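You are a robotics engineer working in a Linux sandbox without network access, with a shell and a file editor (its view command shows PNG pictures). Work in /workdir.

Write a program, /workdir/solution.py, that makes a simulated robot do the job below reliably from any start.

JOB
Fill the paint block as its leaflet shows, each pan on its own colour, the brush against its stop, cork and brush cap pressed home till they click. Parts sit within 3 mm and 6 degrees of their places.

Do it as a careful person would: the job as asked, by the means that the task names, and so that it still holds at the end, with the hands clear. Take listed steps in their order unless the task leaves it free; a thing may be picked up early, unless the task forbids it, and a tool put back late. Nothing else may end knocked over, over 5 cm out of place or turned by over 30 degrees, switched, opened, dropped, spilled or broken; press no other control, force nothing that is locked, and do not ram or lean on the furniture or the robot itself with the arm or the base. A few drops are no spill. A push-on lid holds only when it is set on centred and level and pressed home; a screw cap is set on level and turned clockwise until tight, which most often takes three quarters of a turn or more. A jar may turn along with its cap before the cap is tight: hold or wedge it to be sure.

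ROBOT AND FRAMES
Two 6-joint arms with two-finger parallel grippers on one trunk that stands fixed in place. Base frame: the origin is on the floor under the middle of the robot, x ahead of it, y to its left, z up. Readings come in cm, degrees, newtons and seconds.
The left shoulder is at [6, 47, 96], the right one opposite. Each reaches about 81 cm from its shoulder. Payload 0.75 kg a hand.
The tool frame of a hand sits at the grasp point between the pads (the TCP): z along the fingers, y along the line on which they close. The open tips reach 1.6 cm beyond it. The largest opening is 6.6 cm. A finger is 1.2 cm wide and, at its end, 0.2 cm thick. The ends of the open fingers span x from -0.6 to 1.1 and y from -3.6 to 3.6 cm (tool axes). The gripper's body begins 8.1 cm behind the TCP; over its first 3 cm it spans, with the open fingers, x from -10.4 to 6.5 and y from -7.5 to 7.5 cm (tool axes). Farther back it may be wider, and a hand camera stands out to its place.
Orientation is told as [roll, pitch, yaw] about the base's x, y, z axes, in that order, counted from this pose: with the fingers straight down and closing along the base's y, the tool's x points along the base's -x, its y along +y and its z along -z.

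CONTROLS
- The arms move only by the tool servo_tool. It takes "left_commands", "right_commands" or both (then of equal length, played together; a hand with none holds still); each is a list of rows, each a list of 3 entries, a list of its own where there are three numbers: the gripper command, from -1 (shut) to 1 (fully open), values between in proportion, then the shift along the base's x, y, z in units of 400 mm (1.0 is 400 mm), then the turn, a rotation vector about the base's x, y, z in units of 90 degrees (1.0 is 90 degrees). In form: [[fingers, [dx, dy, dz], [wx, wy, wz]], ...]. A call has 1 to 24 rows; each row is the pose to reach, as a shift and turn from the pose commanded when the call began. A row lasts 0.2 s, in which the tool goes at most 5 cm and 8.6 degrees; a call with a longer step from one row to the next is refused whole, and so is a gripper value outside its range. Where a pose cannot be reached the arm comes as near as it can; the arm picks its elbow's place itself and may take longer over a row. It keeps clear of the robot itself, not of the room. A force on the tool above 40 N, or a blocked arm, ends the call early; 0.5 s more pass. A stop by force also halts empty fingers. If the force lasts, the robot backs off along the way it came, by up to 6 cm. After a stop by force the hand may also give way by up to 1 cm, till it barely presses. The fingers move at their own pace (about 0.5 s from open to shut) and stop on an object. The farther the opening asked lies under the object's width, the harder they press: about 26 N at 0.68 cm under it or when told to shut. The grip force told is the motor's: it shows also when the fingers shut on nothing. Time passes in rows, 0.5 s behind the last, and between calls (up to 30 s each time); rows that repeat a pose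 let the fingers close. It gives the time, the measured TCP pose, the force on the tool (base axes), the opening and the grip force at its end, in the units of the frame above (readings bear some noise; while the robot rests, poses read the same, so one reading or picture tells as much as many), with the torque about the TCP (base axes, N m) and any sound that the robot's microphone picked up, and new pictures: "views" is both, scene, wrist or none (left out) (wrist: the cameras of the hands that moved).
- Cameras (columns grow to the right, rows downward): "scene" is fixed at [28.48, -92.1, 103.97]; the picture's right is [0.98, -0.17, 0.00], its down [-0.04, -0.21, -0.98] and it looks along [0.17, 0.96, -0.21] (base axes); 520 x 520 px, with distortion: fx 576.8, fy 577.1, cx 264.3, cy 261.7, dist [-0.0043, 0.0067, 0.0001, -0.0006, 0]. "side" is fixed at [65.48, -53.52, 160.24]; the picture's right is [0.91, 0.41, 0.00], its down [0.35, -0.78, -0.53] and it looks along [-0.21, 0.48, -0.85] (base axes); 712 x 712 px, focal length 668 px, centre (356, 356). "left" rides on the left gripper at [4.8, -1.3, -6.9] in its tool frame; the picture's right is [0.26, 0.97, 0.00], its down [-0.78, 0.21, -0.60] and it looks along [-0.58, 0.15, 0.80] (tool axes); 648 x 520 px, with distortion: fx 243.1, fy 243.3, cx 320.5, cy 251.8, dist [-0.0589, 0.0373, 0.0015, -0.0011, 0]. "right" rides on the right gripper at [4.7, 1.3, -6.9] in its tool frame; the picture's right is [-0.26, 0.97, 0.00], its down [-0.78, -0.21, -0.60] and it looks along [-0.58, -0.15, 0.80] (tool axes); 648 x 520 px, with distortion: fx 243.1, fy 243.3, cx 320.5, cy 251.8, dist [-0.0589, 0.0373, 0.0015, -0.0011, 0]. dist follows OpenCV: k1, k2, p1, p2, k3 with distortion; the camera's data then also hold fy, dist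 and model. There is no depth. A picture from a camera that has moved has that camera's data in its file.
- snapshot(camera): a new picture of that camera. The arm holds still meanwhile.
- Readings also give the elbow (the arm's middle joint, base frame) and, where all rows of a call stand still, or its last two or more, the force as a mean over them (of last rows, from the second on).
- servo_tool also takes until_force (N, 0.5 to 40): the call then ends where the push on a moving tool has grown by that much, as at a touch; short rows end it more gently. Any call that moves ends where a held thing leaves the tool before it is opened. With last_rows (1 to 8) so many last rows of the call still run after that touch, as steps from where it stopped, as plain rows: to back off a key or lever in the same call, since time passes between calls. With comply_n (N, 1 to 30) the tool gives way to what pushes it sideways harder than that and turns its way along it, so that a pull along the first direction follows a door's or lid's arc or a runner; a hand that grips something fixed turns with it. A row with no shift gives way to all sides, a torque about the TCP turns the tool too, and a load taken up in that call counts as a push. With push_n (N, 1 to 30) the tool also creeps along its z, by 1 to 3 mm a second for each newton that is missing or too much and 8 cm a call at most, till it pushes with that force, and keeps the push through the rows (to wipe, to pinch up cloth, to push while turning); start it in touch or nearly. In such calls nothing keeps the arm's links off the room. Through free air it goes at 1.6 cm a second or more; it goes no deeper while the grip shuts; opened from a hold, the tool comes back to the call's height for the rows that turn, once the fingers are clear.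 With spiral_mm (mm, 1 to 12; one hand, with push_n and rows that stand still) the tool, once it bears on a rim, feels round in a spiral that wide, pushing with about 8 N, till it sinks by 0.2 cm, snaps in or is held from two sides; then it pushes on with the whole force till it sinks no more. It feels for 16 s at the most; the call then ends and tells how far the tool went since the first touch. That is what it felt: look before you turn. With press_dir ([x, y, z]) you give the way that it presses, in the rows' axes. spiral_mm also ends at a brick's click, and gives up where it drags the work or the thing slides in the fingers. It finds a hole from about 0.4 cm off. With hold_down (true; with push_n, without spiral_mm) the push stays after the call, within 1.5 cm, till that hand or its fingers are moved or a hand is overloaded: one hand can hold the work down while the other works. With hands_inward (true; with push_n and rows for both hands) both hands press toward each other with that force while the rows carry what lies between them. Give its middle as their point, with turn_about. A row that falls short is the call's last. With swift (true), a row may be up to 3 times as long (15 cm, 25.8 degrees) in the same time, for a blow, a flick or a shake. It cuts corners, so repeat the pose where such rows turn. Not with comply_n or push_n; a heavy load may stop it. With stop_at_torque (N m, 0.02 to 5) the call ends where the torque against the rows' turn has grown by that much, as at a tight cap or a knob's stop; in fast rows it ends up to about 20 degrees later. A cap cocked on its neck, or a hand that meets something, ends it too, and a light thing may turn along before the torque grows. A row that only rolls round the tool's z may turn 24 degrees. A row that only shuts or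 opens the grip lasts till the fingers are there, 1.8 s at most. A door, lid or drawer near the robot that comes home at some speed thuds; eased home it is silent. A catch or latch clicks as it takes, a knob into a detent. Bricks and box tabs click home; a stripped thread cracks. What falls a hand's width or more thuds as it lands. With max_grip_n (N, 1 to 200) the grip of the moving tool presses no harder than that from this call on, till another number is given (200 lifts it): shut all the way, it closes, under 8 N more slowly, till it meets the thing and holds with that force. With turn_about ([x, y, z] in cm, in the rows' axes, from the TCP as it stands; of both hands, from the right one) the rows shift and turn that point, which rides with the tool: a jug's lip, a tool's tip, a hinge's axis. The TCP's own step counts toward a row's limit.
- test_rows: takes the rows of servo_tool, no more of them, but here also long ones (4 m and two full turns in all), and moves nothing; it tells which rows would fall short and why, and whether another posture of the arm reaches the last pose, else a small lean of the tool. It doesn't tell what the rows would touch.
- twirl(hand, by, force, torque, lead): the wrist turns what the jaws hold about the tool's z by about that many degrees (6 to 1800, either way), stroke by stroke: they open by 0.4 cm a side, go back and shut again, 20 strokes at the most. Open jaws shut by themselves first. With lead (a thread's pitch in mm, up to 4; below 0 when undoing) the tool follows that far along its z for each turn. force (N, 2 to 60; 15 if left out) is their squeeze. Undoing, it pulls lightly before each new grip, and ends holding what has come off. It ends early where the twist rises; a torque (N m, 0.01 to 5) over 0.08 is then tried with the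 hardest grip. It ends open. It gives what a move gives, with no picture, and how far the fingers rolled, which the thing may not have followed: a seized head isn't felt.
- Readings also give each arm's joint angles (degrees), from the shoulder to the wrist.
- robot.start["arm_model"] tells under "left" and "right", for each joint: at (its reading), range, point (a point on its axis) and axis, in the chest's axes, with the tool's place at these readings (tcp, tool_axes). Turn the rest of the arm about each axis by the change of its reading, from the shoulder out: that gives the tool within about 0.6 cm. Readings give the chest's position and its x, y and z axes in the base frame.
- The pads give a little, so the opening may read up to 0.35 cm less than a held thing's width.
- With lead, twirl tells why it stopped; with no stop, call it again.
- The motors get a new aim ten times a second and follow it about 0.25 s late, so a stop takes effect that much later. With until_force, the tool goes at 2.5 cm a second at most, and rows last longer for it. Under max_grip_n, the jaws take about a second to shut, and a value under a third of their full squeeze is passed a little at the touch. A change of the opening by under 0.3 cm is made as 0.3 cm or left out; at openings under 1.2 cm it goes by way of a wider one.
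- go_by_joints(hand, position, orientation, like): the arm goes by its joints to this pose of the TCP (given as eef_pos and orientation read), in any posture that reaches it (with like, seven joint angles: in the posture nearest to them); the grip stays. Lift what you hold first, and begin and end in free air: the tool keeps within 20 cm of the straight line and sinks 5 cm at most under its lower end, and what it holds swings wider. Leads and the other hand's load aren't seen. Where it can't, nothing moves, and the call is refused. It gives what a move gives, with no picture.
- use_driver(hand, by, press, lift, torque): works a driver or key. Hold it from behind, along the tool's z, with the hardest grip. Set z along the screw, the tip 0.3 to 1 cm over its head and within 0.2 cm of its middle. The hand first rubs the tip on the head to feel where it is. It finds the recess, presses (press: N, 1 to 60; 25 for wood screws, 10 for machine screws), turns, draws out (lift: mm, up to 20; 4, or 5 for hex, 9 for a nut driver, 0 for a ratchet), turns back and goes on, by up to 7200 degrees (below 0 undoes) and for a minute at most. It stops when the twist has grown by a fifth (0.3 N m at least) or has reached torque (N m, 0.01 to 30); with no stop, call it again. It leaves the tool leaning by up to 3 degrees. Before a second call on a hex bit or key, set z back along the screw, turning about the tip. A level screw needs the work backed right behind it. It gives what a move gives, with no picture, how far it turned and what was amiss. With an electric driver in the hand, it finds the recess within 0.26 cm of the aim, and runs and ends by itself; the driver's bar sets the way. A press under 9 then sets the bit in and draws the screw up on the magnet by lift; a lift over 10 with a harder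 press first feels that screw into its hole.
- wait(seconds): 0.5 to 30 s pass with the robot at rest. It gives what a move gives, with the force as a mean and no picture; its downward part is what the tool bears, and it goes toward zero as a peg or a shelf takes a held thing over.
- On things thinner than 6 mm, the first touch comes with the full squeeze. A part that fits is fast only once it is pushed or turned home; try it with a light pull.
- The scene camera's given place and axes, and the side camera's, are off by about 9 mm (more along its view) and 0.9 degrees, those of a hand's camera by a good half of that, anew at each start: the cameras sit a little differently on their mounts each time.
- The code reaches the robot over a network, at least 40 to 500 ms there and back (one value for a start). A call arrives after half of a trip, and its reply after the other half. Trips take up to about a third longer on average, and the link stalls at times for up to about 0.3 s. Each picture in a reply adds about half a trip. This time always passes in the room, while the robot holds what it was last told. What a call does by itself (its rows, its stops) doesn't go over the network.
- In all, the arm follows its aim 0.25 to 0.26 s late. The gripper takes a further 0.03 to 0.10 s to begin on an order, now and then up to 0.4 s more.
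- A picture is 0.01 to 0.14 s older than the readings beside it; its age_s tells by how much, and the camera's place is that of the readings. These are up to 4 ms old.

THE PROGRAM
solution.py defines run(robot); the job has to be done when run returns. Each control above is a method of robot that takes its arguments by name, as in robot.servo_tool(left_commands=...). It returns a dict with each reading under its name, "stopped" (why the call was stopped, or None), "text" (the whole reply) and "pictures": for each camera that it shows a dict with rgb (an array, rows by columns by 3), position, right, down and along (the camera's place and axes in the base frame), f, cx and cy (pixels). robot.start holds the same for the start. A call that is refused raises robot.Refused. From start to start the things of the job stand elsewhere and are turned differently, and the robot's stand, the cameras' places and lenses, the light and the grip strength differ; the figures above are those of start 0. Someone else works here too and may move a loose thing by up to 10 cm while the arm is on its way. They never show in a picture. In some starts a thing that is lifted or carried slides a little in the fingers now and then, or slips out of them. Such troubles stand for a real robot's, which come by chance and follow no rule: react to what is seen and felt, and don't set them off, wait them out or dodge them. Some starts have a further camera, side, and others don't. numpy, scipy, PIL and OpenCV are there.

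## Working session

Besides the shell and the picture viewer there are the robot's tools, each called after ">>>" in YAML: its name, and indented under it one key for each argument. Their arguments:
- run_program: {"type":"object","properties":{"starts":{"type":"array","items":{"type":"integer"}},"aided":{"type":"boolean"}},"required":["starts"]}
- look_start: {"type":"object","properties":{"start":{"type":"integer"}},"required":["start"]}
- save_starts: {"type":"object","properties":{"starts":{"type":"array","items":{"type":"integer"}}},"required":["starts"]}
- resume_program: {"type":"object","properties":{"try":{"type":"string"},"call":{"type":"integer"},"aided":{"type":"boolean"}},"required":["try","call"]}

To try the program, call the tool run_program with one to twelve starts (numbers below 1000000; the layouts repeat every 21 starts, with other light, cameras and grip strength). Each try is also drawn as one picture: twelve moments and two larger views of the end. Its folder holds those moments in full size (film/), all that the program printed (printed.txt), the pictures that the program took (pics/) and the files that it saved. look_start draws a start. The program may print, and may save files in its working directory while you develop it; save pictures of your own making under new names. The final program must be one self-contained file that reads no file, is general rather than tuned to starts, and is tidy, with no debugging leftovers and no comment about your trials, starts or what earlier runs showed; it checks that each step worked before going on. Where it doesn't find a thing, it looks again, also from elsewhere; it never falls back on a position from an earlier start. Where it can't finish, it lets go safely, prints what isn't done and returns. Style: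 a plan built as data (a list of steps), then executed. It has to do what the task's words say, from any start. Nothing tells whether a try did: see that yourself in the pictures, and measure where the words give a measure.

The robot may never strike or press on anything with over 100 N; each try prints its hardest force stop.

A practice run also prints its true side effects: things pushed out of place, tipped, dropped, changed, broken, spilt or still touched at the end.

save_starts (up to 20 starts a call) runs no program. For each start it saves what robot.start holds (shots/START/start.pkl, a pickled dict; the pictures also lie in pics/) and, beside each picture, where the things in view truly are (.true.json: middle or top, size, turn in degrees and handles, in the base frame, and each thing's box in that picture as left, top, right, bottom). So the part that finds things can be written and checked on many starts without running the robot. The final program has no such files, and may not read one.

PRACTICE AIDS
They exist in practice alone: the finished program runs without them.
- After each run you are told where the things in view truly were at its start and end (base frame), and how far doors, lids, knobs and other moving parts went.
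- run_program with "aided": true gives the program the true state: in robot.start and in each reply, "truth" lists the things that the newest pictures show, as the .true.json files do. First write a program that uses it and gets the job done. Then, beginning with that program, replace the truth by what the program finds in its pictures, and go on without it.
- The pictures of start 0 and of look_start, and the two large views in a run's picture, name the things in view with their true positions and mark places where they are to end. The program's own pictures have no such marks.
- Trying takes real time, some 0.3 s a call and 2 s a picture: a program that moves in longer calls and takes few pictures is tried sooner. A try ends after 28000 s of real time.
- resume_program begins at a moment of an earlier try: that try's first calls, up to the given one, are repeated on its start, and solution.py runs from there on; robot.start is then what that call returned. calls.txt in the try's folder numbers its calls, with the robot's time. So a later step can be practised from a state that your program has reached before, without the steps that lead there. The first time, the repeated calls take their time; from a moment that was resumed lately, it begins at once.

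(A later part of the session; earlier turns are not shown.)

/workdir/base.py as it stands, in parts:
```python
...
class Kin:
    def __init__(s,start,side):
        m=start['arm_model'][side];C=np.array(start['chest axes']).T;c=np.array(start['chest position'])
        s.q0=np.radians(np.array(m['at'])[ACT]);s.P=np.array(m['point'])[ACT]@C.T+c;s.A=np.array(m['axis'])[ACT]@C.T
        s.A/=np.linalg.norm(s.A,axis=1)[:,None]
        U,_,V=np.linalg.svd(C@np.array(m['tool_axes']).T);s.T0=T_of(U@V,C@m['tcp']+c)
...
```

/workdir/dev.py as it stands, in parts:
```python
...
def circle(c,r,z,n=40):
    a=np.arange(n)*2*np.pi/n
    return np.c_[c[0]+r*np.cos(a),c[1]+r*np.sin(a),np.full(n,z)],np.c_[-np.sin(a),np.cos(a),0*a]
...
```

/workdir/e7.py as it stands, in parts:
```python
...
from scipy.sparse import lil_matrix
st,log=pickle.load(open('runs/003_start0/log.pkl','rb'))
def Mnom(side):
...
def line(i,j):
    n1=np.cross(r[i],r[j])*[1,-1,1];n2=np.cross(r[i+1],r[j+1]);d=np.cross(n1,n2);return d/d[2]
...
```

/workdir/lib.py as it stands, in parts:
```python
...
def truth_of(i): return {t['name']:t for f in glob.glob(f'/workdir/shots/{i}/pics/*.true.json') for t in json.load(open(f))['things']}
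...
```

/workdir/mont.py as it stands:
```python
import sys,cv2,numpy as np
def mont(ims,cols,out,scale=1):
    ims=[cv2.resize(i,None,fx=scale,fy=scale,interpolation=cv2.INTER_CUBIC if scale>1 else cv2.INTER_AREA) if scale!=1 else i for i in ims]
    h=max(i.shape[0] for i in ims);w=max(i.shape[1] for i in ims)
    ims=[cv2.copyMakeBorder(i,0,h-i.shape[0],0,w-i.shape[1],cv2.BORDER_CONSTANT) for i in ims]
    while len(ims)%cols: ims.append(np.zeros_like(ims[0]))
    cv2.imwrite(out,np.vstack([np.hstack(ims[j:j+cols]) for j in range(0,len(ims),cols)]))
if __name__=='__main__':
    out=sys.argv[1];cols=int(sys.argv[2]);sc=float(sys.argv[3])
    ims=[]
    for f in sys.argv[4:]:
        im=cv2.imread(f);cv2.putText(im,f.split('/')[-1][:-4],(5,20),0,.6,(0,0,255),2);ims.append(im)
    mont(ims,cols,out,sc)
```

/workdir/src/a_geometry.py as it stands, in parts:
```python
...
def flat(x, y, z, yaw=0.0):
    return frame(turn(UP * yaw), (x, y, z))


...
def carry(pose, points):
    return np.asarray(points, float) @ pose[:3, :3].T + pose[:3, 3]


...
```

```bash
cd /workdir && for f in src/*.py; do echo "=== $f"; cat $f; done; echo ==== ; cat lib.py; echo ====; cat e9.py; echo ====; cat e11.py
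```

```text
=== src/a_geometry.py
import cv2
import numpy as np
from scipy.optimize import linear_sum_assignment
from scipy.spatial.transform import Rotation

inv = np.linalg.inv
norm = np.linalg.norm
UP = np.array([0.0, 0.0, 1.0])


# ---------------------------------------------------------------- geometry (cm, radians)

def unit(v):
    return np.asarray(v, float) / np.maximum(norm(v, axis=-1, keepdims=True), 1e-12)


def turn(vector):
    return cv2.Rodrigues(np.asarray(vector, float))[0]


def turn_vector(rotation):
    return Rotation.from_matrix(rotation[:3, :3]).as_rotvec()


def frame(rotation=np.eye(3), origin=(0, 0, 0)):
    pose = np.eye(4)
    pose[:3, :3] = rotation
    pose[:3, 3] = origin
    return pose


def flat(x, y, z, yaw=0.0):
    return frame(turn(UP * yaw), (x, y, z))


def shifted(pose, shift):
    return frame(pose[:3, :3], pose[:3, 3] + shift)


def carry(pose, points):
    return np.asarray(points, float) @ pose[:3, :3].T + pose[:3, 3]


def nudged(pose, step):
    """The pose after a shift and a turn about its origin, both in the parent's axes."""
    return frame(turn(step[3:]) @ pose[:3, :3], pose[:3, 3] + step[:3])


def gap(pose, other):
    """The step that nudges `pose` onto `other`."""
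    return np.r_[other[:3, 3] - pose[:3, 3], turn_vector(other[:3, :3] @ pose[:3, :3].T)]


def heading(vector):
    return np.arctan2(vector[1], vector[0])


def along(angle):
    return np.array([np.cos(angle), np.sin(angle), 0.0])


def wrap(angle):
    return (angle + np.pi) % (2 * np.pi) - np.pi


def angle_between(a, b):
    return np.arccos(np.clip(unit(a) @ unit(b), -1, 1))


def swing(a, b):
    """The smallest rotation that takes direction a to direction b."""
    return turn(unit(np.cross(a, b)) * angle_between(a, b))


def ring(count):
    angles = np.arange(count) * 2 * np.pi / count
    return np.c_[np.cos(angles), np.sin(angles), np.zeros(count)]


def box_corners(low, high):
    return np.array([[x, y, z] for x in (low[0], high[0]) for y in (low[1], high[1])
                     for z in (low[2], high[2])], float)
=== src/b_kit.py
# ---------------------------------------------------------------- the kit, as its leaflet shows it

TABLE = 74.0
BLOCK_HALF = np.array([10.0, 8.2])
BLOCK_HEIGHT = 1.6
WELL_DEPTH = 0.7
PAINT = {"red": (200, 55, 50), "orange": (240, 125, 50), "yellow": (245, 205, 60),
         "blue": (65, 95, 175), "purple": (125, 75, 150), "pink": (245, 150, 160),
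         "black": (55, 52, 54), "brown": (125, 80, 55), "green": (75, 145, 65)}
# Wells in the block's frame, whose origin is the middle of its top: x, y, radius.
WELLS = {name: (1.6 - 4.4 * (i % 3), 5.6 - 4.4 * (i // 3), 1.45) for i, name in enumerate(PAINT)}
WELLS.update(dish=(6.6, -1.6, 2.45), pot=(6.6, 5.0, 2.05))
WOOD = np.array([250.0, 205.0, 140.0])
CLOTH = np.array([160.0, 183.0, 200.0])
=== src/c_vision.py
# ---------------------------------------------------------------- pictures and edge fitting

class View:
    """A picture with its lens, its camera's pose and a mask of what is hidden in it."""

    def __init__(self, data):
        self.rgb = np.asarray(data["rgb"], np.float32)
        self.smooth = cv2.GaussianBlur(self.rgb, (0, 0), 0.7)
        self.focal = np.array([data["f"], data.get("fy", data["f"])])
        self.centre = np.array([data["cx"], data["cy"]])
        self.dist = np.array(data.get("dist", np.zeros(5)), float)
        u, _, v = np.linalg.svd(np.array([data["right"], data["down"], data["along"]]).T)
        self.pose = frame(u @ v, data["position"])
        self.hidden = np.zeros(self.rgb.shape[:2], np.uint8)

    def project(self, points):
        """Pixels of points given in the camera's frame."""
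        xy = np.clip(points[..., :2] / np.maximum(points[..., 2:], 0.3), -2.5, 2.5)
        x, y = xy[..., 0], xy[..., 1]
        k1, k2, p1, p2, k3 = self.dist
        r2 = x * x + y * y
        radial = 1 + r2 * (k1 + r2 * (k2 + r2 * k3))
        bent = np.stack([x * radial + 2 * p1 * x * y + p2 * (r2 + 2 * x * x),
                         y * radial + 2 * p2 * x * y + p1 * (r2 + 2 * y * y)], -1)
        return bent * self.focal + self.centre

    def pixels(self, world_points):
        return self.project(carry(inv(self.pose), world_points))

    def clear(self, pixels, mask=None):
        """Which pixels lie inside the picture and are not hidden."""
        height, width = self.hidden.shape
        u, v = np.rint(pixels[..., 0]).astype(int), np.rint(pixels[..., 1]).astype(int)
        inside = (u > 2) & (u < width - 3) & (v > 2) & (v < height - 3)
        hidden = self.hidden if mask is None else self.hidden | mask
        return inside & (hidden[np.clip(v, 0, height - 1), np.clip(u, 0, width - 1)] == 0)

    def cover(self, hulls, margin=3):
        """A mask of the convex bodies whose corners are given in the camera's frame."""
        mask = np.zeros_like(self.hidden)
        for points in hulls:
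            if (points[:, 2] > 0.5).any():
                outline = cv2.convexHull(np.rint(self.project(points)).astype(np.int32))
                cv2.fillConvexPoly(mask, outline, 1)
        return cv2.dilate(mask, np.ones((2 * margin + 1,) * 2, np.uint8))

    def from_above(self, low, high, height, step):
        """The plane at `height` as a map (rows along x, columns along y), and where it was seen."""
        x, y = np.meshgrid(np.arange(low[0], high[0], step), np.arange(low[1], high[1], step), indexing="ij")
        pixels = self.pixels(np.stack([x, y, np.full(x.shape, height)], -1))
        return sample(self.smooth, pixels), self.clear(pixels)


def sample(image, pixels):
    grid = pixels.astype(np.float32).reshape(len(pixels), -1, 2)
    values = cv2.remap(image, grid, None, cv2.INTER_LINEAR, borderMode=cv2.BORDER_REPLICATE)
    return values.reshape(pixels.shape[:-1] + image.shape[2:])


# An edge table has one row for each point on a body's outline: the point, the outline's direction,
# a direction across it, and the way the colour changes going across (zeros where any change will do).

def edges(points, tangents, across, change):
    return np.hstack([np.broadcast_to(part, np.shape(points))
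                      for part in (points, tangents, across, unit(change))])


def circle_edges(centre, radius, change, count=32, across=None):
    out = ring(count)
    return edges(centre + radius * out, np.cross(UP, out), out if across is None else across, change)


def line_edges(start, end, across, change, count):
    share = (np.arange(count)[:, None] + 0.5) / count
    start, end = np.asarray(start, float), np.asarray(end, float)
    return edges(start + (end - start) * share, unit(end - start), across, change)


def drawn(view, pose, table):
    """Where an edge table falls in the picture: pixels and normals."""
    points = carry(pose, table[:, :3])
    pixels = view.project(points)
    tangents = unit(view.project(points + 0.01 * table[:, 3:6] @ pose[:3, :3].T) - pixels)
    across = view.project(points + 0.01 * table[:, 6:9] @ pose[:3, :3].T) - pixels
    normals = np.c_[-tangents[:, 1], tangents[:, 0]]
    return pixels, normals * np.where((normals * across).sum(1) < 0, -1, 1)[:, None]


def strength(slopes, change):
    """How well colour slopes (..., point, rgb) agree with the expected changes."""
    return np.where(change.any(1), (slopes * change).sum(-1), norm(slopes, axis=-1))


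def find_edges(view, pixels, normals, change, reach):
    """The offset along each normal of the best edge within reach, and whether there is one."""
    offsets = np.arange(-reach - 1, reach + 1.01, 0.5)
    profile = sample(view.smooth, pixels + normals * offsets[:, None, None])
    slope = strength(profile[2:] - profile[:-2], change)
    middle = offsets[2:-2, None]
    peaks = (slope[1:-1] >= slope[:-2]) & (slope[1:-1] > slope[2:]) & (slope[1:-1] > 6)
    merit = peaks * np.minimum(slope[1:-1], 40) * np.exp(-(middle / reach) ** 2)
    best, each = merit.argmax(0), np.arange(len(pixels))
    before, peak, after = slope[best, each], slope[best + 1, each], slope[best + 2, each]
    between = 0.25 * (before - after) / np.minimum(before - 2 * peak + after, -1e-6)
    return middle[best, 0] + np.clip(between, -0.5, 0.5), peaks[best, each]


def best_of(view, poses, table, mask=None, blur=1.5):
    """The pose (camera's frame) among `poses` at which the picture shows the edges best."""
    image = cv2.GaussianBlur(view.rgb, (0, 0), blur)
    normals = drawn(view, poses[len(poses) // 2], table)[1]
    pixels = view.project(table[:, :3] @ poses[:, :3, :3].transpose(0, 2, 1) + poses[:, None, :3, 3])
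    slopes = sample(image, pixels + blur * normals) - sample(image, pixels - blur * normals)
    merit = np.clip(strength(slopes, table[:, 9:]), -15, 45) - 5
    return poses[(merit * view.clear(pixels, mask)).sum(1).argmax()]


class Fit:
    """A body's pose in a camera's frame, fitted to the edges of a picture.

    `outline` gives the edge table for an eye at a point of the body's frame. `spread` has a column
    for each way in which the body may lie off `expected`, as long as its usual amount.
    """

    def __init__(self, view, outline, expected, spread, reaches, start=None, mask=None):
        self.pose = expected if start is None else start
        self.share, self.count, self.covariance = 0.0, 0, spread @ spread.T
        amounts = np.linalg.lstsq(spread, gap(expected, self.pose), rcond=None)[0]
        for reach in reaches:
            table = outline(inv(self.pose)[:3, 3])
            pixels, normals = drawn(view, self.pose, table)
            shown = view.clear(pixels, mask)
            if shown.sum() < 10:
                self.share, self.count = 0.0, 0
                return
            table, pixels, normals = table[shown], pixels[shown], normals[shown]
            offsets, found = find_edges(view, pixels, normals, table[:, 9:], reach)
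            marks = pixels + normals * offsets[:, None]

            def misses(a):
                pose = nudged(expected, spread @ a)
                return ((view.project(carry(pose, table[:, :3])) - marks) * normals).sum(1)

            for _ in range(3):
                miss = misses(amounts)
                slopes = np.array([(misses(amounts + 0.01 * e) - miss) / 0.01 for e in np.eye(len(amounts))])
                noise = 0.2 * reach
                weights = found / (noise ** 2 + miss ** 2) / 2
                normal = (slopes * weights) @ slopes.T + np.eye(len(amounts))
                amounts = amounts - np.linalg.solve(normal, (slopes * weights) @ miss + amounts)
            self.pose = nudged(expected, spread @ amounts)
            self.count = int((found & (abs(misses(amounts)) < 0.8)).sum())
            self.share = self.count / len(table)
            self.covariance = spread @ inv(normal) @ spread.T


def spread_of(axes, shifts, turns):
    """Freedom to shift along and turn about the columns of `axes` (cm and degrees)."""
    spread = np.zeros((6, 6))
    spread[:3, :3] = axes * shifts
    spread[3:, 3:] = axes * np.radians(turns)
    return spread


def swept(pose, axes, reaches, steps):
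    """The pose shifted over a grid along the columns of `axes`."""
    lines = [np.arange(-np.ceil(r / s), np.ceil(r / s) + 1) * s for r, s in zip(reaches, steps)]
    shifts = np.stack(np.meshgrid(*lines), -1).reshape(-1, len(lines)) @ axes.T
    poses = np.tile(pose, (len(shifts), 1, 1))
    poses[:, :3, 3] += shifts
    return poses


# ---------------------------------------------------------------- outlines

BRIGHTER = np.ones(3)
ANY = np.zeros(3)


def finger_corners(opening):
    """For each finger: a point up its back, the two corners of its tip, a point up its far edge."""
    corners = np.array([[1.26, 1.12, -0.84], [0.76, 0.06, 1.66], [-0.24, 0.01, 1.56], [-1.62, 0.38, -2.44]])
    return [(corners + (0, opening / 2, 0)) * (1, side, 1) for side in (-1, 1)]


def finger_outline(opening):
    table = []
    for side, (back, near, far, edge) in zip((-1, 1), finger_corners(opening)):
        table += [line_edges(back, near + 0.08 * (back - near), (1, 0, 1), BRIGHTER, 20),
                  line_edges(near + 0.15 * (far - near), far + 0.15 * (near - far), (0, -side, 1), BRIGHTER, 10),
                  line_edges(far + 0.05 * (edge - far), edge, (-1, -side, 0), BRIGHTER, 20)]
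    return np.vstack(table)


def block_outline(eye, filled=()):
    corners = np.array([[-1, -1, 0], [1, -1, 0], [1, 1, 0], [-1, 1, 0]]) * np.r_[BLOCK_HALF, 0]
    table = [line_edges(a, b, np.cross(b - a, UP), (-1, -0.3, 0.2), 40)
             for a, b in zip(corners, np.roll(corners, -1, 0))]
    for name, (x, y, radius) in WELLS.items():
        if name in filled:
            continue
        centre = np.array([x, y, 0])
        rim = circle_edges(centre, radius - 0.015, BRIGHTER, int(20 * radius))
        table.append(rim[((eye - rim[:, :3]) * rim[:, 6:9]).sum(1) < 0])
        if name in PAINT:
            disc = circle_edges(centre - 0.68 * UP, 0.97, 0.75 * WOOD - PAINT[name], 16)
            exits = disc[:, :3] + (eye - disc[:, :3]) * 0.68 / (eye[2] + 0.68)
            table.append(disc[norm(exits - centre, axis=1) < radius - 0.2])
    return np.vstack(table)
====
import glob,pickle,json,time,sys
for _f in sorted(glob.glob('/workdir/src/*.py')):
    exec(compile(open(_f).read(),_f,'exec'))
from mont import mont
np.set_printoptions(precision=2,suppress=True,linewidth=200)
def dg(x): return np.r_[x[:3],np.degrees(x[3:])]
def truth_of(i): return {t['name']:t for f in glob.glob(f'/workdir/shots/{i}/pics/*.true.json') for t in json.load(open(f))['things']}
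def overlay(view,items,scale=1,crop=None):
    im=np.clip(view.rgb,0,255).astype(np.uint8)[:,:,::-1]
    x0,y0,x1,y1=crop or (0,0,im.shape[1],im.shape[0])
    x0=max(0,int(x0));y0=max(0,int(y0))
    im=cv2.resize(im[y0:int(y1),x0:int(x1)],None,fx=scale,fy=scale,interpolation=cv2.INTER_CUBIC)
    for pose,table,col in items:
        px=view.project(carry(pose,table[:,:3]))
        for u in px[view.clear(px)]: cv2.circle(im,tuple(np.round((u-[x0,y0]+.5)*scale-.5).astype(int)),1,col,-1)
    return im
====
from lib import *
from base import Kin,qread,toolT
MOUNT={'right':frame(turn(np.radians([-25.684,-33.357,100.79])),[4.79,1.26,-6.92]),'left':frame(turn(np.radians([-31.164,-23.965,72.429])),[4.79,-1.22,-6.93])}
def calib(view,side,w):
    e=inv(MOUNT[side]);tab=finger_outline(w)
    s=best_of(view,swept(e,np.eye(3),[1.3,1.3,2],[.12,.12,.25]),tab)
    f=Fit(view,lambda eye:tab,e,spread_of(np.eye(3),[.5,.5,.7],[.3]*3),[5,3,2,2],s)
    return f
def fmask(view,M,w):
    for c in finger_corners(w):
        p=view.project(carry(inv(M),c))
        poly=np.array([p[1]+unit(p[0]-p[1])*700,p[1],p[2],p[2]+unit(p[3]-p[2])*700])
        cv2.fillPoly(view.hidden,[np.rint(poly).astype(np.int32)],1)
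    view.hidden=cv2.dilate(view.hidden,np.ones((9,9),np.uint8))
out=[]
for run,i in(('004_start1',1),('004_start2',2)):
    st,LOG=pickle.load(open(f'runs/{run}/log.pkl','rb'))
    b=truth_of(i)['paint block'];B=flat(*b['centre'][:2],75.6,np.radians(b['yaw']))
    for side in('left','right'):
        K=Kin(st,side);M=None;E=None;ims=[]
        for s,tag,qc,r in LOG:
            if s!=side or not r.get('pictures'):continue
            v=View(r['pictures'][side])
            if M is None:
                f=calib(v,side,6.61);M=inv(f.pose);print(side,f.share,dg(gap(MOUNT[side],M)))
            fmask(v,M,6.61)
            tool=v.pose@inv(MOUNT[side]);q=K.ik(tool,qread(r,side))
            e=inv(tool@M)@B
            t0=time.time()
            cands=np.array([frame(turn(np.radians([a,b_,c])))@e for a in np.arange(-7,7.1,1) for b_ in np.arange(-7,7.1,1) for c in (-6,-3,0,3,6)]) if E is None else np.array([frame(turn(np.radians([a,b_,0])))@E@e for a in np.arange(-5,5.1,.7) for b_ in np.arange(-5,5.1,.7)])
            s0=best_of(v,cands,block_outline(inv(e)[:3,3]),blur=2.5)
            f=Fit(v,block_outline,s0,spread_of(np.eye(3),[2]*3,[5]*3),[10,8,6,4,3,2,2])
            if f.share>.6:E=f.pose@inv(e)
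            true=B@inv(f.pose)@inv(M)
            out.append((i,side,tag,qc,q,tool,true,f.share,f.count))
            if tag=='pose':
                if f.share<.7: print(round(f.share,2),f.count,dg(gap(tool,true)),np.sqrt(np.diag(f.covariance))[:3],round(time.time()-t0,2))
                ims.append(overlay(v,[(f.pose,block_outline(inv(f.pose)[:3,3]),(0,0,255))]))
        if i==1 and side=='left':mont(ims[:6],3,'my/a.png')
pickle.dump(out,open('my/cal.pkl','wb'))
print(np.array([o[7] for o in out]).round(2))
====
from lib import *
from base import Kin,qread,toolT
from scipy.optimize import least_squares
out=pickle.load(open('my/cal.pkl','rb'))
for run,i in(('004_start1',1),('004_start2',2)):
  st,LOG=pickle.load(open(f'runs/{run}/log.pkl','rb'))
  for side in('left','right'):
    K=Kin(st,side)
    D=[(q,true) for (ii,s,tag,qc,q,tool,true,sh,cnt) in out if ii==i and s==side and sh>.85 and tag=='pose']
    for mode in (0,1,2):
        def f(x):
            o=[]
            for q,true in D:
                dq=x[:6].copy()
                if mode==2: dq+=x[18:24]*(q-D[0][0])
                T=nudged(np.eye(4),x[12:18]*(mode>0))@K.fk(q+dq)@nudged(np.eye(4),x[6:12])
                o.append(dg(gap(T,true))/[.03,.03,.03,.1,.1,.1])
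            return np.r_[np.concatenate(o),x[:6]/.04,x[6:9]/1,x[9:12]/.03,x[12:15]/.3,x[15:18]/.01,x[18:24]/.01]
        r=least_squares(f,np.zeros(24));res=r.fun[:6*len(D)].reshape(-1,6)*[.03,.03,.03,.1,.1,.1]
        print(i,side,mode,'dq',np.degrees(r.x[:6]),'E',dg(r.x[6:12]),'W',dg(r.x[12:18]),'res',res.std(0),r.x[18:]*100 if mode==2 else '')
np.set_printoptions(precision=3)
st,LOG=pickle.load(open('runs/004_start1/log.pkl','rb'));K=Kin(st,'left')
for (ii,s,tag,qc,q,tool,true,sh,cnt) in out:
    if ii==1 and s=='left' and tag in('j0','j5'): print(tag,np.degrees(q)/(360/4096),np.degrees(qc-q))
```

View /workdir/start0/pics/000_side.png

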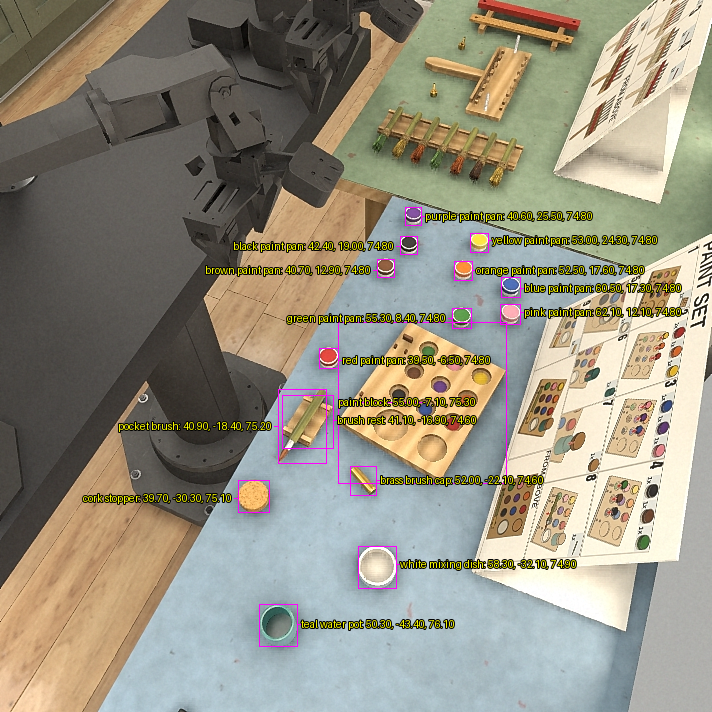

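View /workdir/start0/pics/000_scene.png

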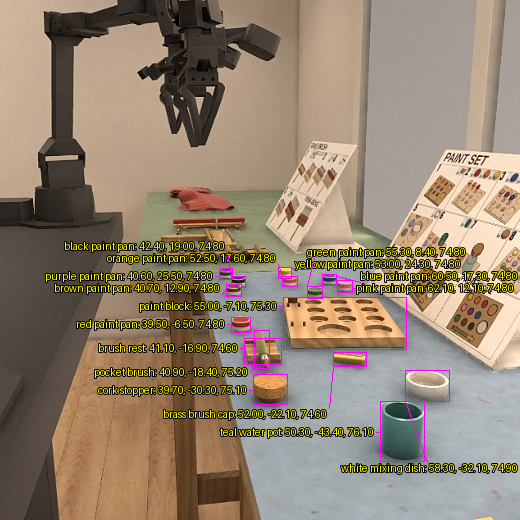

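```bash
cd /workdir && cat > v1.py <<'EOF'
from lib import *
st,L=pickle.load(open('runs/003_start0/log.pkl','rb'))
ims=[]
for i,r in enumerate(L):
    print(i,r['right_eef_pos'],r['right_orientation'],list(r.get('pictures',{}).keys()))
sel=[1,3,5,7,9,11]
mont([L[i]['pictures']['right']['rgb'][:,:,::-1] for i in sel],3,'my/a.png')
sel=[13,15,17,19,21,23]
mont([L[i]['pictures']['right']['rgb'][:,:,::-1] for i in sel],3,'my/b.png')
print(L[3]['text'])
print(json.dumps(st['truth'],indent=0)[:2500].replace('\n',' '))
EOF
python v1.py; cat mont.py
```

```text
0 [47.52, -8.18, 95.94] [-0.6, 0.8, -0.3] ['right']
1 [47.59, -8.18, 87.94] [-1.1, 1.3, -0.1] ['right']
2 [47.58, -8.2, 87.95] [-1.1, 1.3, -0.1] ['right']
3 [47.57, -8.23, 87.97] [-1.0, 1.2, -0.1] ['right']
4 [47.82, -8.01, 83.68] [0.2, 0.0, -0.1] ['right']
5 [43.65, -3.27, 83.41] [0.0, 0.1, 0.2] ['right']
6 [43.41, -13.35, 82.42] [-1.0, 1.2, -0.2] ['right']
7 [45.47, -8.16, 89.26] [-0.1, 15.0, 0.2] ['right']
8 [45.48, -8.46, 87.96] [0.9, 2.0, 44.6] ['right']
9 [45.52, -8.48, 88.26] [-1.3, -0.6, -44.7] ['right']
10 [35.02, -7.74, 86.56] [-1.2, 0.5, -0.4] ['right']
11 [35.01, -7.65, 81.38] [0.3, -0.4, 0.1] ['right']
12 [36.22, -19.65, 87.11] [-0.6, 0.7, 0.2] ['right']
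13 [36.35, -19.48, 82.19] [0.4, -0.4, 0.3] ['right']
14 [47.42, -23.35, 87.55] [0.3, 0.0, 0.1] ['right']
15 [47.54, -23.23, 81.27] [0.4, -0.2, 0.1] ['right']
16 [48.3, -23.24, 80.88] [0.2, -0.1, -26.6] ['right']
17 [48.32, -23.33, 80.91] [1.4, 0.1, 63.3] ['right']
18 [35.19, -31.26, 87.36] [-0.1, 0.7, 0.0] ['right']
19 [35.41, -31.28, 82.38] [0.5, -0.4, 0.1] ['right']
20 [53.64, -33.29, 87.46] [0.4, 0.1, -0.1] ['right']
21 [53.85, -33.22, 81.78] [0.5, -0.3, 0.0] ['right']
22 [45.61, -44.35, 86.9] [0.5, 1.2, -0.1] ['right']
23 [45.72, -44.42, 84.26] [0.6, -0.3, 0.1] ['right']
t: 8.1
left_eef_pos: [32.05, 14.98, 105.21]
left_orientation: [0.8, 0.3, -0.1]
left_contact_force: [-0.9, 0.0, -0.6]
left_mean force: [0.09, 0.4, -0.28]
left_torque: [-0.04, 0.01, 0.01]
left_grip_width: 6.61
left_finger_force: 0.0
left_joint angles: [51.0, 11.0, 0.0, 77.3, -0.2, 92.5, 50.8]
left_elbow: [13.28, 38.0, 124.3]
right_eef_pos: [47.57, -8.23, 87.97]
right_orientation: [-1.0, 1.2, -0.1]
right_contact_force: [2.7, 2.2, -1.5]
right_mean force: [3.2, 2.96, -0.7]
right_torque: [0.04, -0.02, -0.04]
right_grip_width: 3.29
right_finger_force: 0.0
right_joint angles: [43.0, 52.7, 0.0, 40.2, 0.1, 88.8, 43.0]
right_elbow: [26.11, -28.3, 109.5]
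right joints allow a turn about the tool's z of: [130.0, -210.0]
chest position: [0.0, 0.01, 96.01]
chest axes: [[1.0, 0.0, 0.0], [0.0, 1.0, 0.0], [0.0, 0.0, 1.0]]
[ { "name": "paint block", "centre": [ 55.0, -7.1, 75.3 ], "size": [ 20.0, 16.4, 2.6 ], "yaw": -98.0, "tilt": 0, "foot_top_z": [ 74.0, 76.6 ] }, { "name": "yellow paint pan", "centre": [ 53.0, 24.3, 74.8 ], "size": [ 2.8, 2.8, 1.6 ], "yaw": 145.0, "tilt": 0, "foot_top_z": [ 74.0, 75.6 ] }, { "name": "orange paint pan", "centre": [ 52.5, 17.6, 74.8 ], "size": [ 2.8, 2.8, 1.6 ], "yaw": -84.0, "tilt": 0, "foot_top_z": [ 74.0, 75.7 ] }, { "name": "red paint pan", "centre": [ 39.5, -6.5, 74.8 ], "size": [ 2.8, 2.8, 1.6 ], "yaw": 55.0, "tilt": 0, "foot_top_z": [ 74.0, 75.6 ] }, { "name": "pink paint pan", "centre": [ 62.1, 12.1, 74.8 ], "size": [ 2.8, 2.8, 1.6 ], "yaw": -113.0, "tilt": 0, "foot_top_z": [ 74.0, 75.7 ] }, { "name": "purple paint pan", "centre": [ 40.6, 25.5, 74.8 ], "size": [ 2.8, 2.8, 1.6 ], "yaw": -78.0, "tilt": 0, "foot_top_z": [ 74.0, 75.6 ] }, { "name": "blue paint pan", "centre": [ 60.5, 17.3, 74.8 ], "size": [ 2.8, 2.8, 1.6 ], "yaw": 82.0, "tilt": 0, "foot_top_z": [ 74.0, 75.6 ] }, { "name": "green paint pan", "centre": [ 55.3, 8.4, 74.8 ], "size": [ 2.8, 2.8, 1.6 ], "yaw": -90.0, "tilt": 0, "foot_top_z": [ 74.0, 75.7 ] }, { "name": "brown paint pan", "centre": [ 40.7, 12.9, 74.8 ], "size": [ 2.8, 2.8, 1.6 ], "yaw": -21.0, "tilt": 0, "foot_top_z": [ 74.0, 75.6 ] }, { "name": "black paint pan", "centre": [ 42.4, 19.0, 74.8 ], "size": [ 2.8, 2.8, 1.6 ], "yaw": -140.0, "tilt": 0, "foot_top_z": [ 74.0, 75.6 ] }, { "name": "teal water pot", "centre": [ 50.3, -43.4, 76.1 ], "size": [ 4.0, 4.0, 4.2 ], "yaw": 66.0, "tilt": 0, "foot_top_z": [ 74.0, 78.2 ] }, { "name": "white mixing dish", "centre": [ 58.3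, -32.1, 74.9 ], "size": [ 4.8, 4.8, 1.8 ], "yaw": 167.0, "tilt": 0, "foot_top_z": [ 74.0, 75.8 ] }, { "name": "pocket brush", "centre": [ 40.9, -18.4, 75.2 ], "size": [ 1.3, 1.3, 12.6 ], "yaw": -4.0, "tilt": 90, "foot_top_z": [ 74.5, 76.0 ] }, { "name": "cork stopper", "centre": [ 39.7, -30.3, 75.1 ], "size": [ 4.0, 4.0, 2.2 ], "yaw": -80.0, "tilt": 0, "foot_top_z": [ 74.0, 76.2 ] }, { "name": "brass brush cap", "centre": [ 52.0, -22.1, 74.6 ], "size": [ 1.3, 1.3, 4.2 ], "yaw": -27.0, "tilt": 90, "foot_top_z": [ 74.0, 75.3 ] }, { "name": "brush rest", "centre": [ 41.1, -16.9, 74.6 ], "size": [ 7.0, 4.4, 1.1 ], "yaw": -94.0, "tilt": 0, "foot_top_z": [ 74.0, 75.1 ] } ]
import sys,cv2,numpy as np
def mont(ims,cols,out,scale=1):
    ims=[cv2.resize(i,None,fx=scale,fy=scale,interpolation=cv2.INTER_CUBIC if scale>1 else cv2.INTER_AREA) if scale!=1 else i for i in ims]
    h=max(i.shape[0] for i in ims);w=max(i.shape[1] for i in ims)
    ims=[cv2.copyMakeBorder(i,0,h-i.shape[0],0,w-i.shape[1],cv2.BORDER_CONSTANT) for i in ims]
    while len(ims)%cols: ims.append(np.zeros_like(ims[0]))
    cv2.imwrite(out,np.vstack([np.hstack(ims[j:j+cols]) for j in range(0,len(ims),cols)]))
if __name__=='__main__':
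    out=sys.argv[1];cols=int(sys.argv[2]);sc=float(sys.argv[3])
    ims=[]
    for f in sys.argv[4:]:
        im=cv2.imread(f);cv2.putText(im,f.split('/')[-1][:-4],(5,20),0,.6,(0,0,255),2);ims.append(im)
    mont(ims,cols,out,sc)
```

View /workdir/my/a.png

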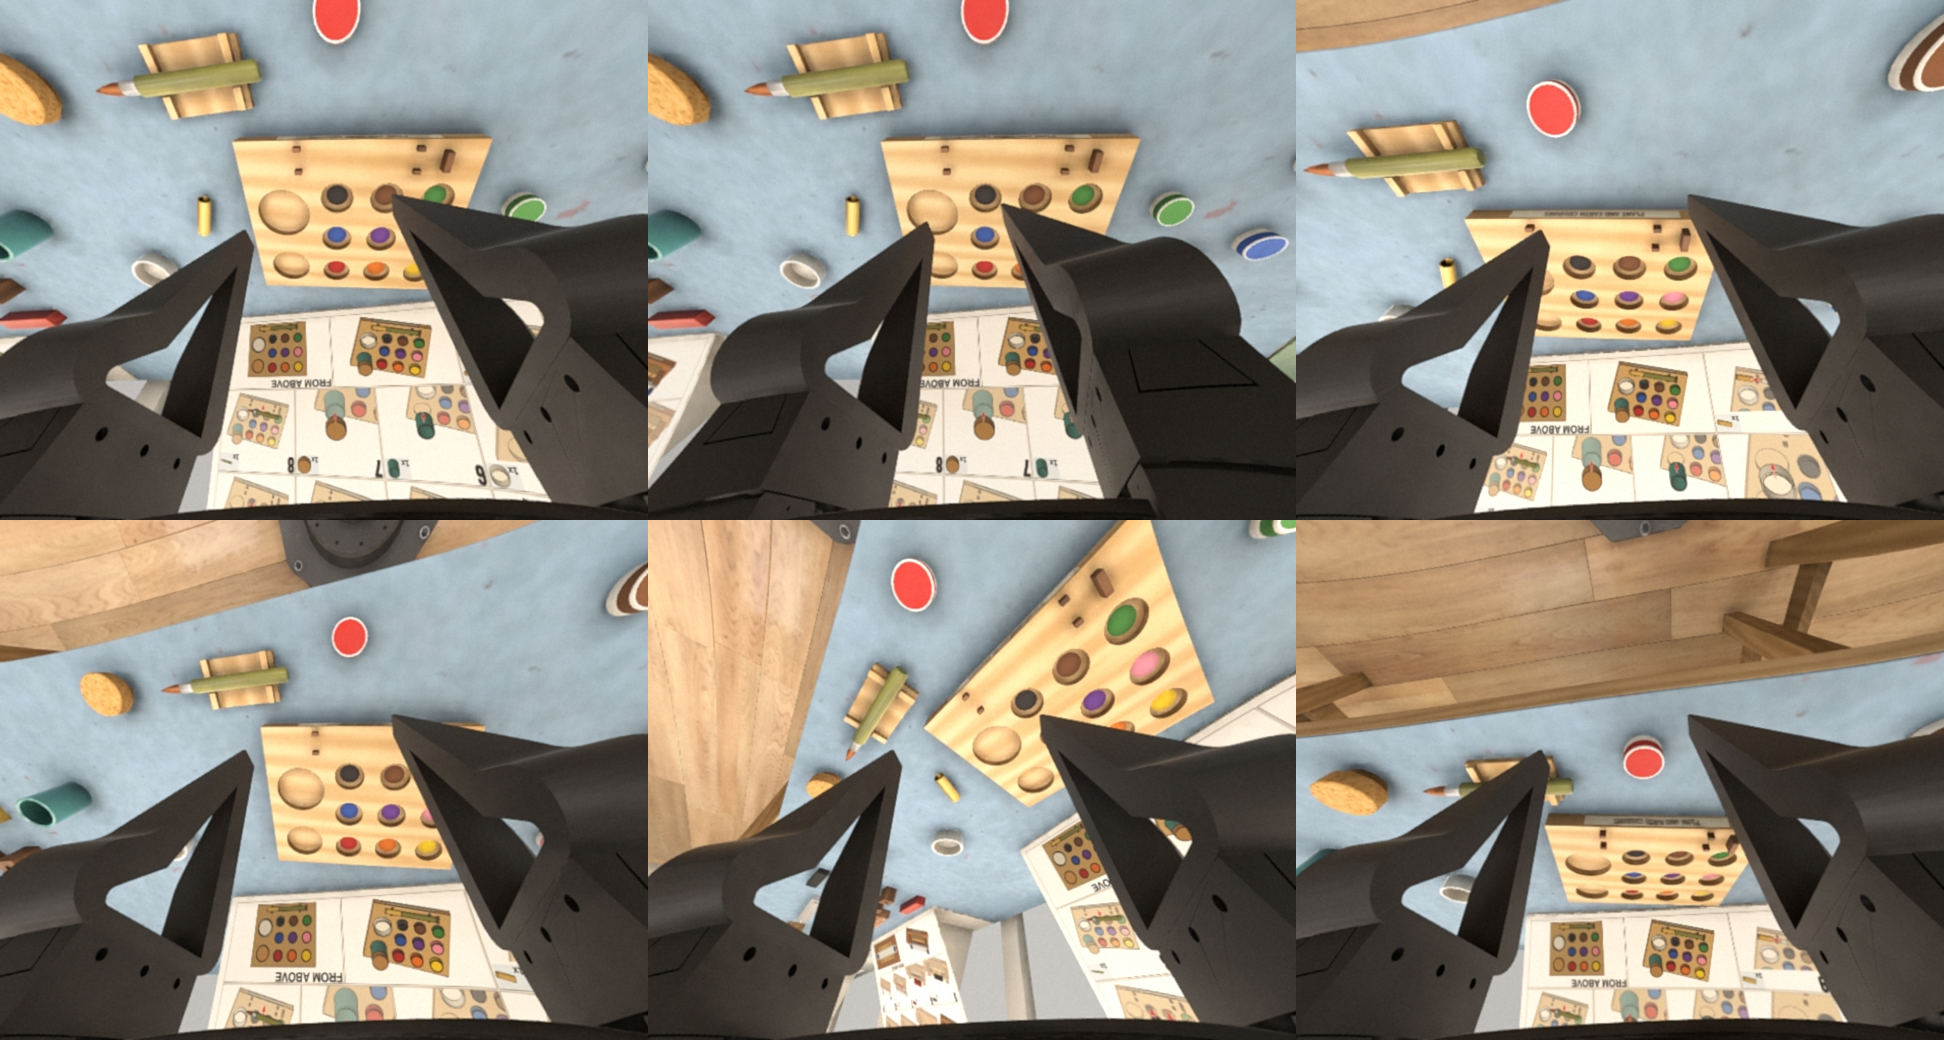

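View /workdir/my/b.png

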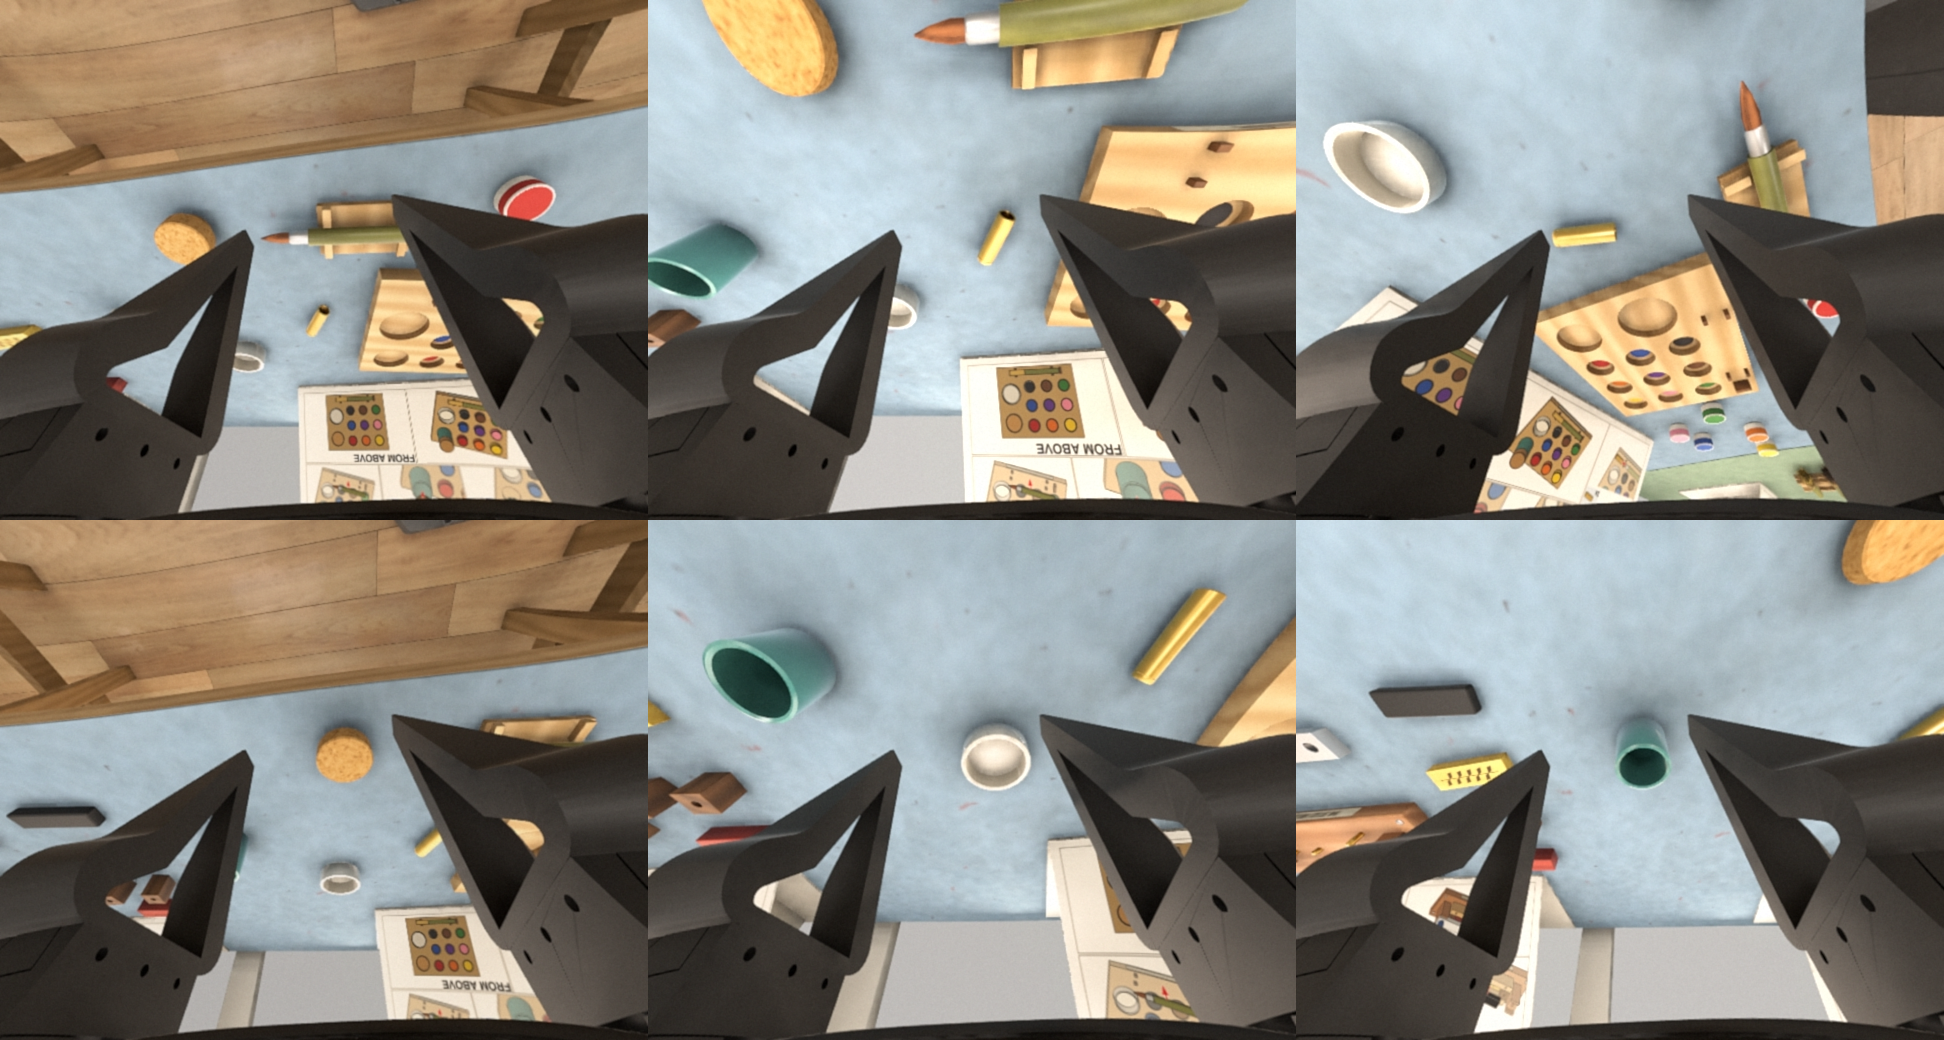

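```bash
cd /workdir && cat > v2.py <<'EOF'
from lib import *
ims=[]
col={k:tuple(int(c) for c in v[::-1]) for k,v in PAINT.items()}
col.update(teal=(140,140,30),white=(255,255,255),cork=(60,150,220),brass=(0,200,220),pocket=(60,140,130))
S=4.2
def P(x,y): return (int((42-y)*S),int((80-x)*S))
for i in range(21):
    T=truth_of(i);im=np.full((int(50*S),int(100*S),3),(200,183,160),np.uint8)
    for sg in(1,-1):
        cv2.circle(im,P(6,47*sg),int(59.5*S),(120,120,120),1);cv2.circle(im,P(6,47*sg),int(67*S),(160,160,160),1)
    cv2.line(im,P(34.5,50),P(34.5,-60),(0,0,0))
    for n,t in sorted(T.items(),key=lambda a:a[0] not in('paint block','brush rest')):
        c=t['centre'];F=flat(c[0],c[1],0,np.radians(t['yaw']))
        if n in('paint block','brush rest'):
            h=np.array(t['size'][:2])/2;pts=carry(F,[[-h[0],-h[1],0],[h[0],-h[1],0],[h[0],h[1],0],[-h[0],h[1],0]])
            cv2.fillPoly(im,[np.array([P(*p[:2]) for p in pts])],(140,205,250))
            if n=='paint block':
                for k,(x,y,r) in WELLS.items(): cv2.circle(im,P(*carry(F,[x,y,0])[:2]),int(r*S),col.get(k,(0,0,0)),1)
        elif t['tilt']>45:
            L=t['size'][2]/2;a,b=carry(F,[[0,-L,0],[0,L,0]]);cv2.line(im,P(*a[:2]),P(*b[:2]),col[n.split()[0]],4)
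        else: cv2.circle(im,P(*c[:2]),int(t['size'][0]/2*S),col.get(n.split()[0],(0,0,0)),-1)
    cv2.putText(im,f"{i} {T['paint block']['centre'][:2]} {T['paint block']['yaw']}",(3,14),0,.5,(0,0,0),1);cv2.rectangle(im,(0,0),im.shape[1::-1],(0,0,0))
    ims.append(im)
mont(ims,4,'my/a.png')
st=pickle.load(open('shots/0/start.pkl','rb'))
for k,v in st['arm_model']['right'].items():print(k,v)
EOF
python v2.py
```

```text
at [52.16, 17.25, 0.0, 70.93, 0.16, 92.69, 51.9]
range [[-175.0, 175.0], [-104.0, 70.0], [0.0, 0.0], [2.0, 178.0], [-175.0, 175.0], [-105.0, 126.0], [-175.0, 175.0]]
point [[6.0, -47.0, -4.81], [6.0, -47.0, 0.0], [6.0, -47.0, 0.0], [14.95, -35.48, 26.88], [27.21, -19.7, 27.52], [33.34, -11.8, 27.84], [33.22, -11.91, 17.36]]
axis [[0.0, 0.0, 1.0], [-0.7897, 0.6134, 0.0], [0.0, 0.0, 0.0], [-0.7897, 0.6134, 0.0], [0.6131, 0.7893, 0.0318], [-0.7898, 0.6134, 0.0028], [-0.0116, -0.0103, -0.9999]]
slides [False, False, False, False, False, False, False]
tcp [33.12, -12.01, 7.87]
tool_axes [[-0.9999, -0.0038, 0.0108], [-0.0039, 0.9999, -0.0102], [-0.0108, -0.0103, -0.9999]]
```

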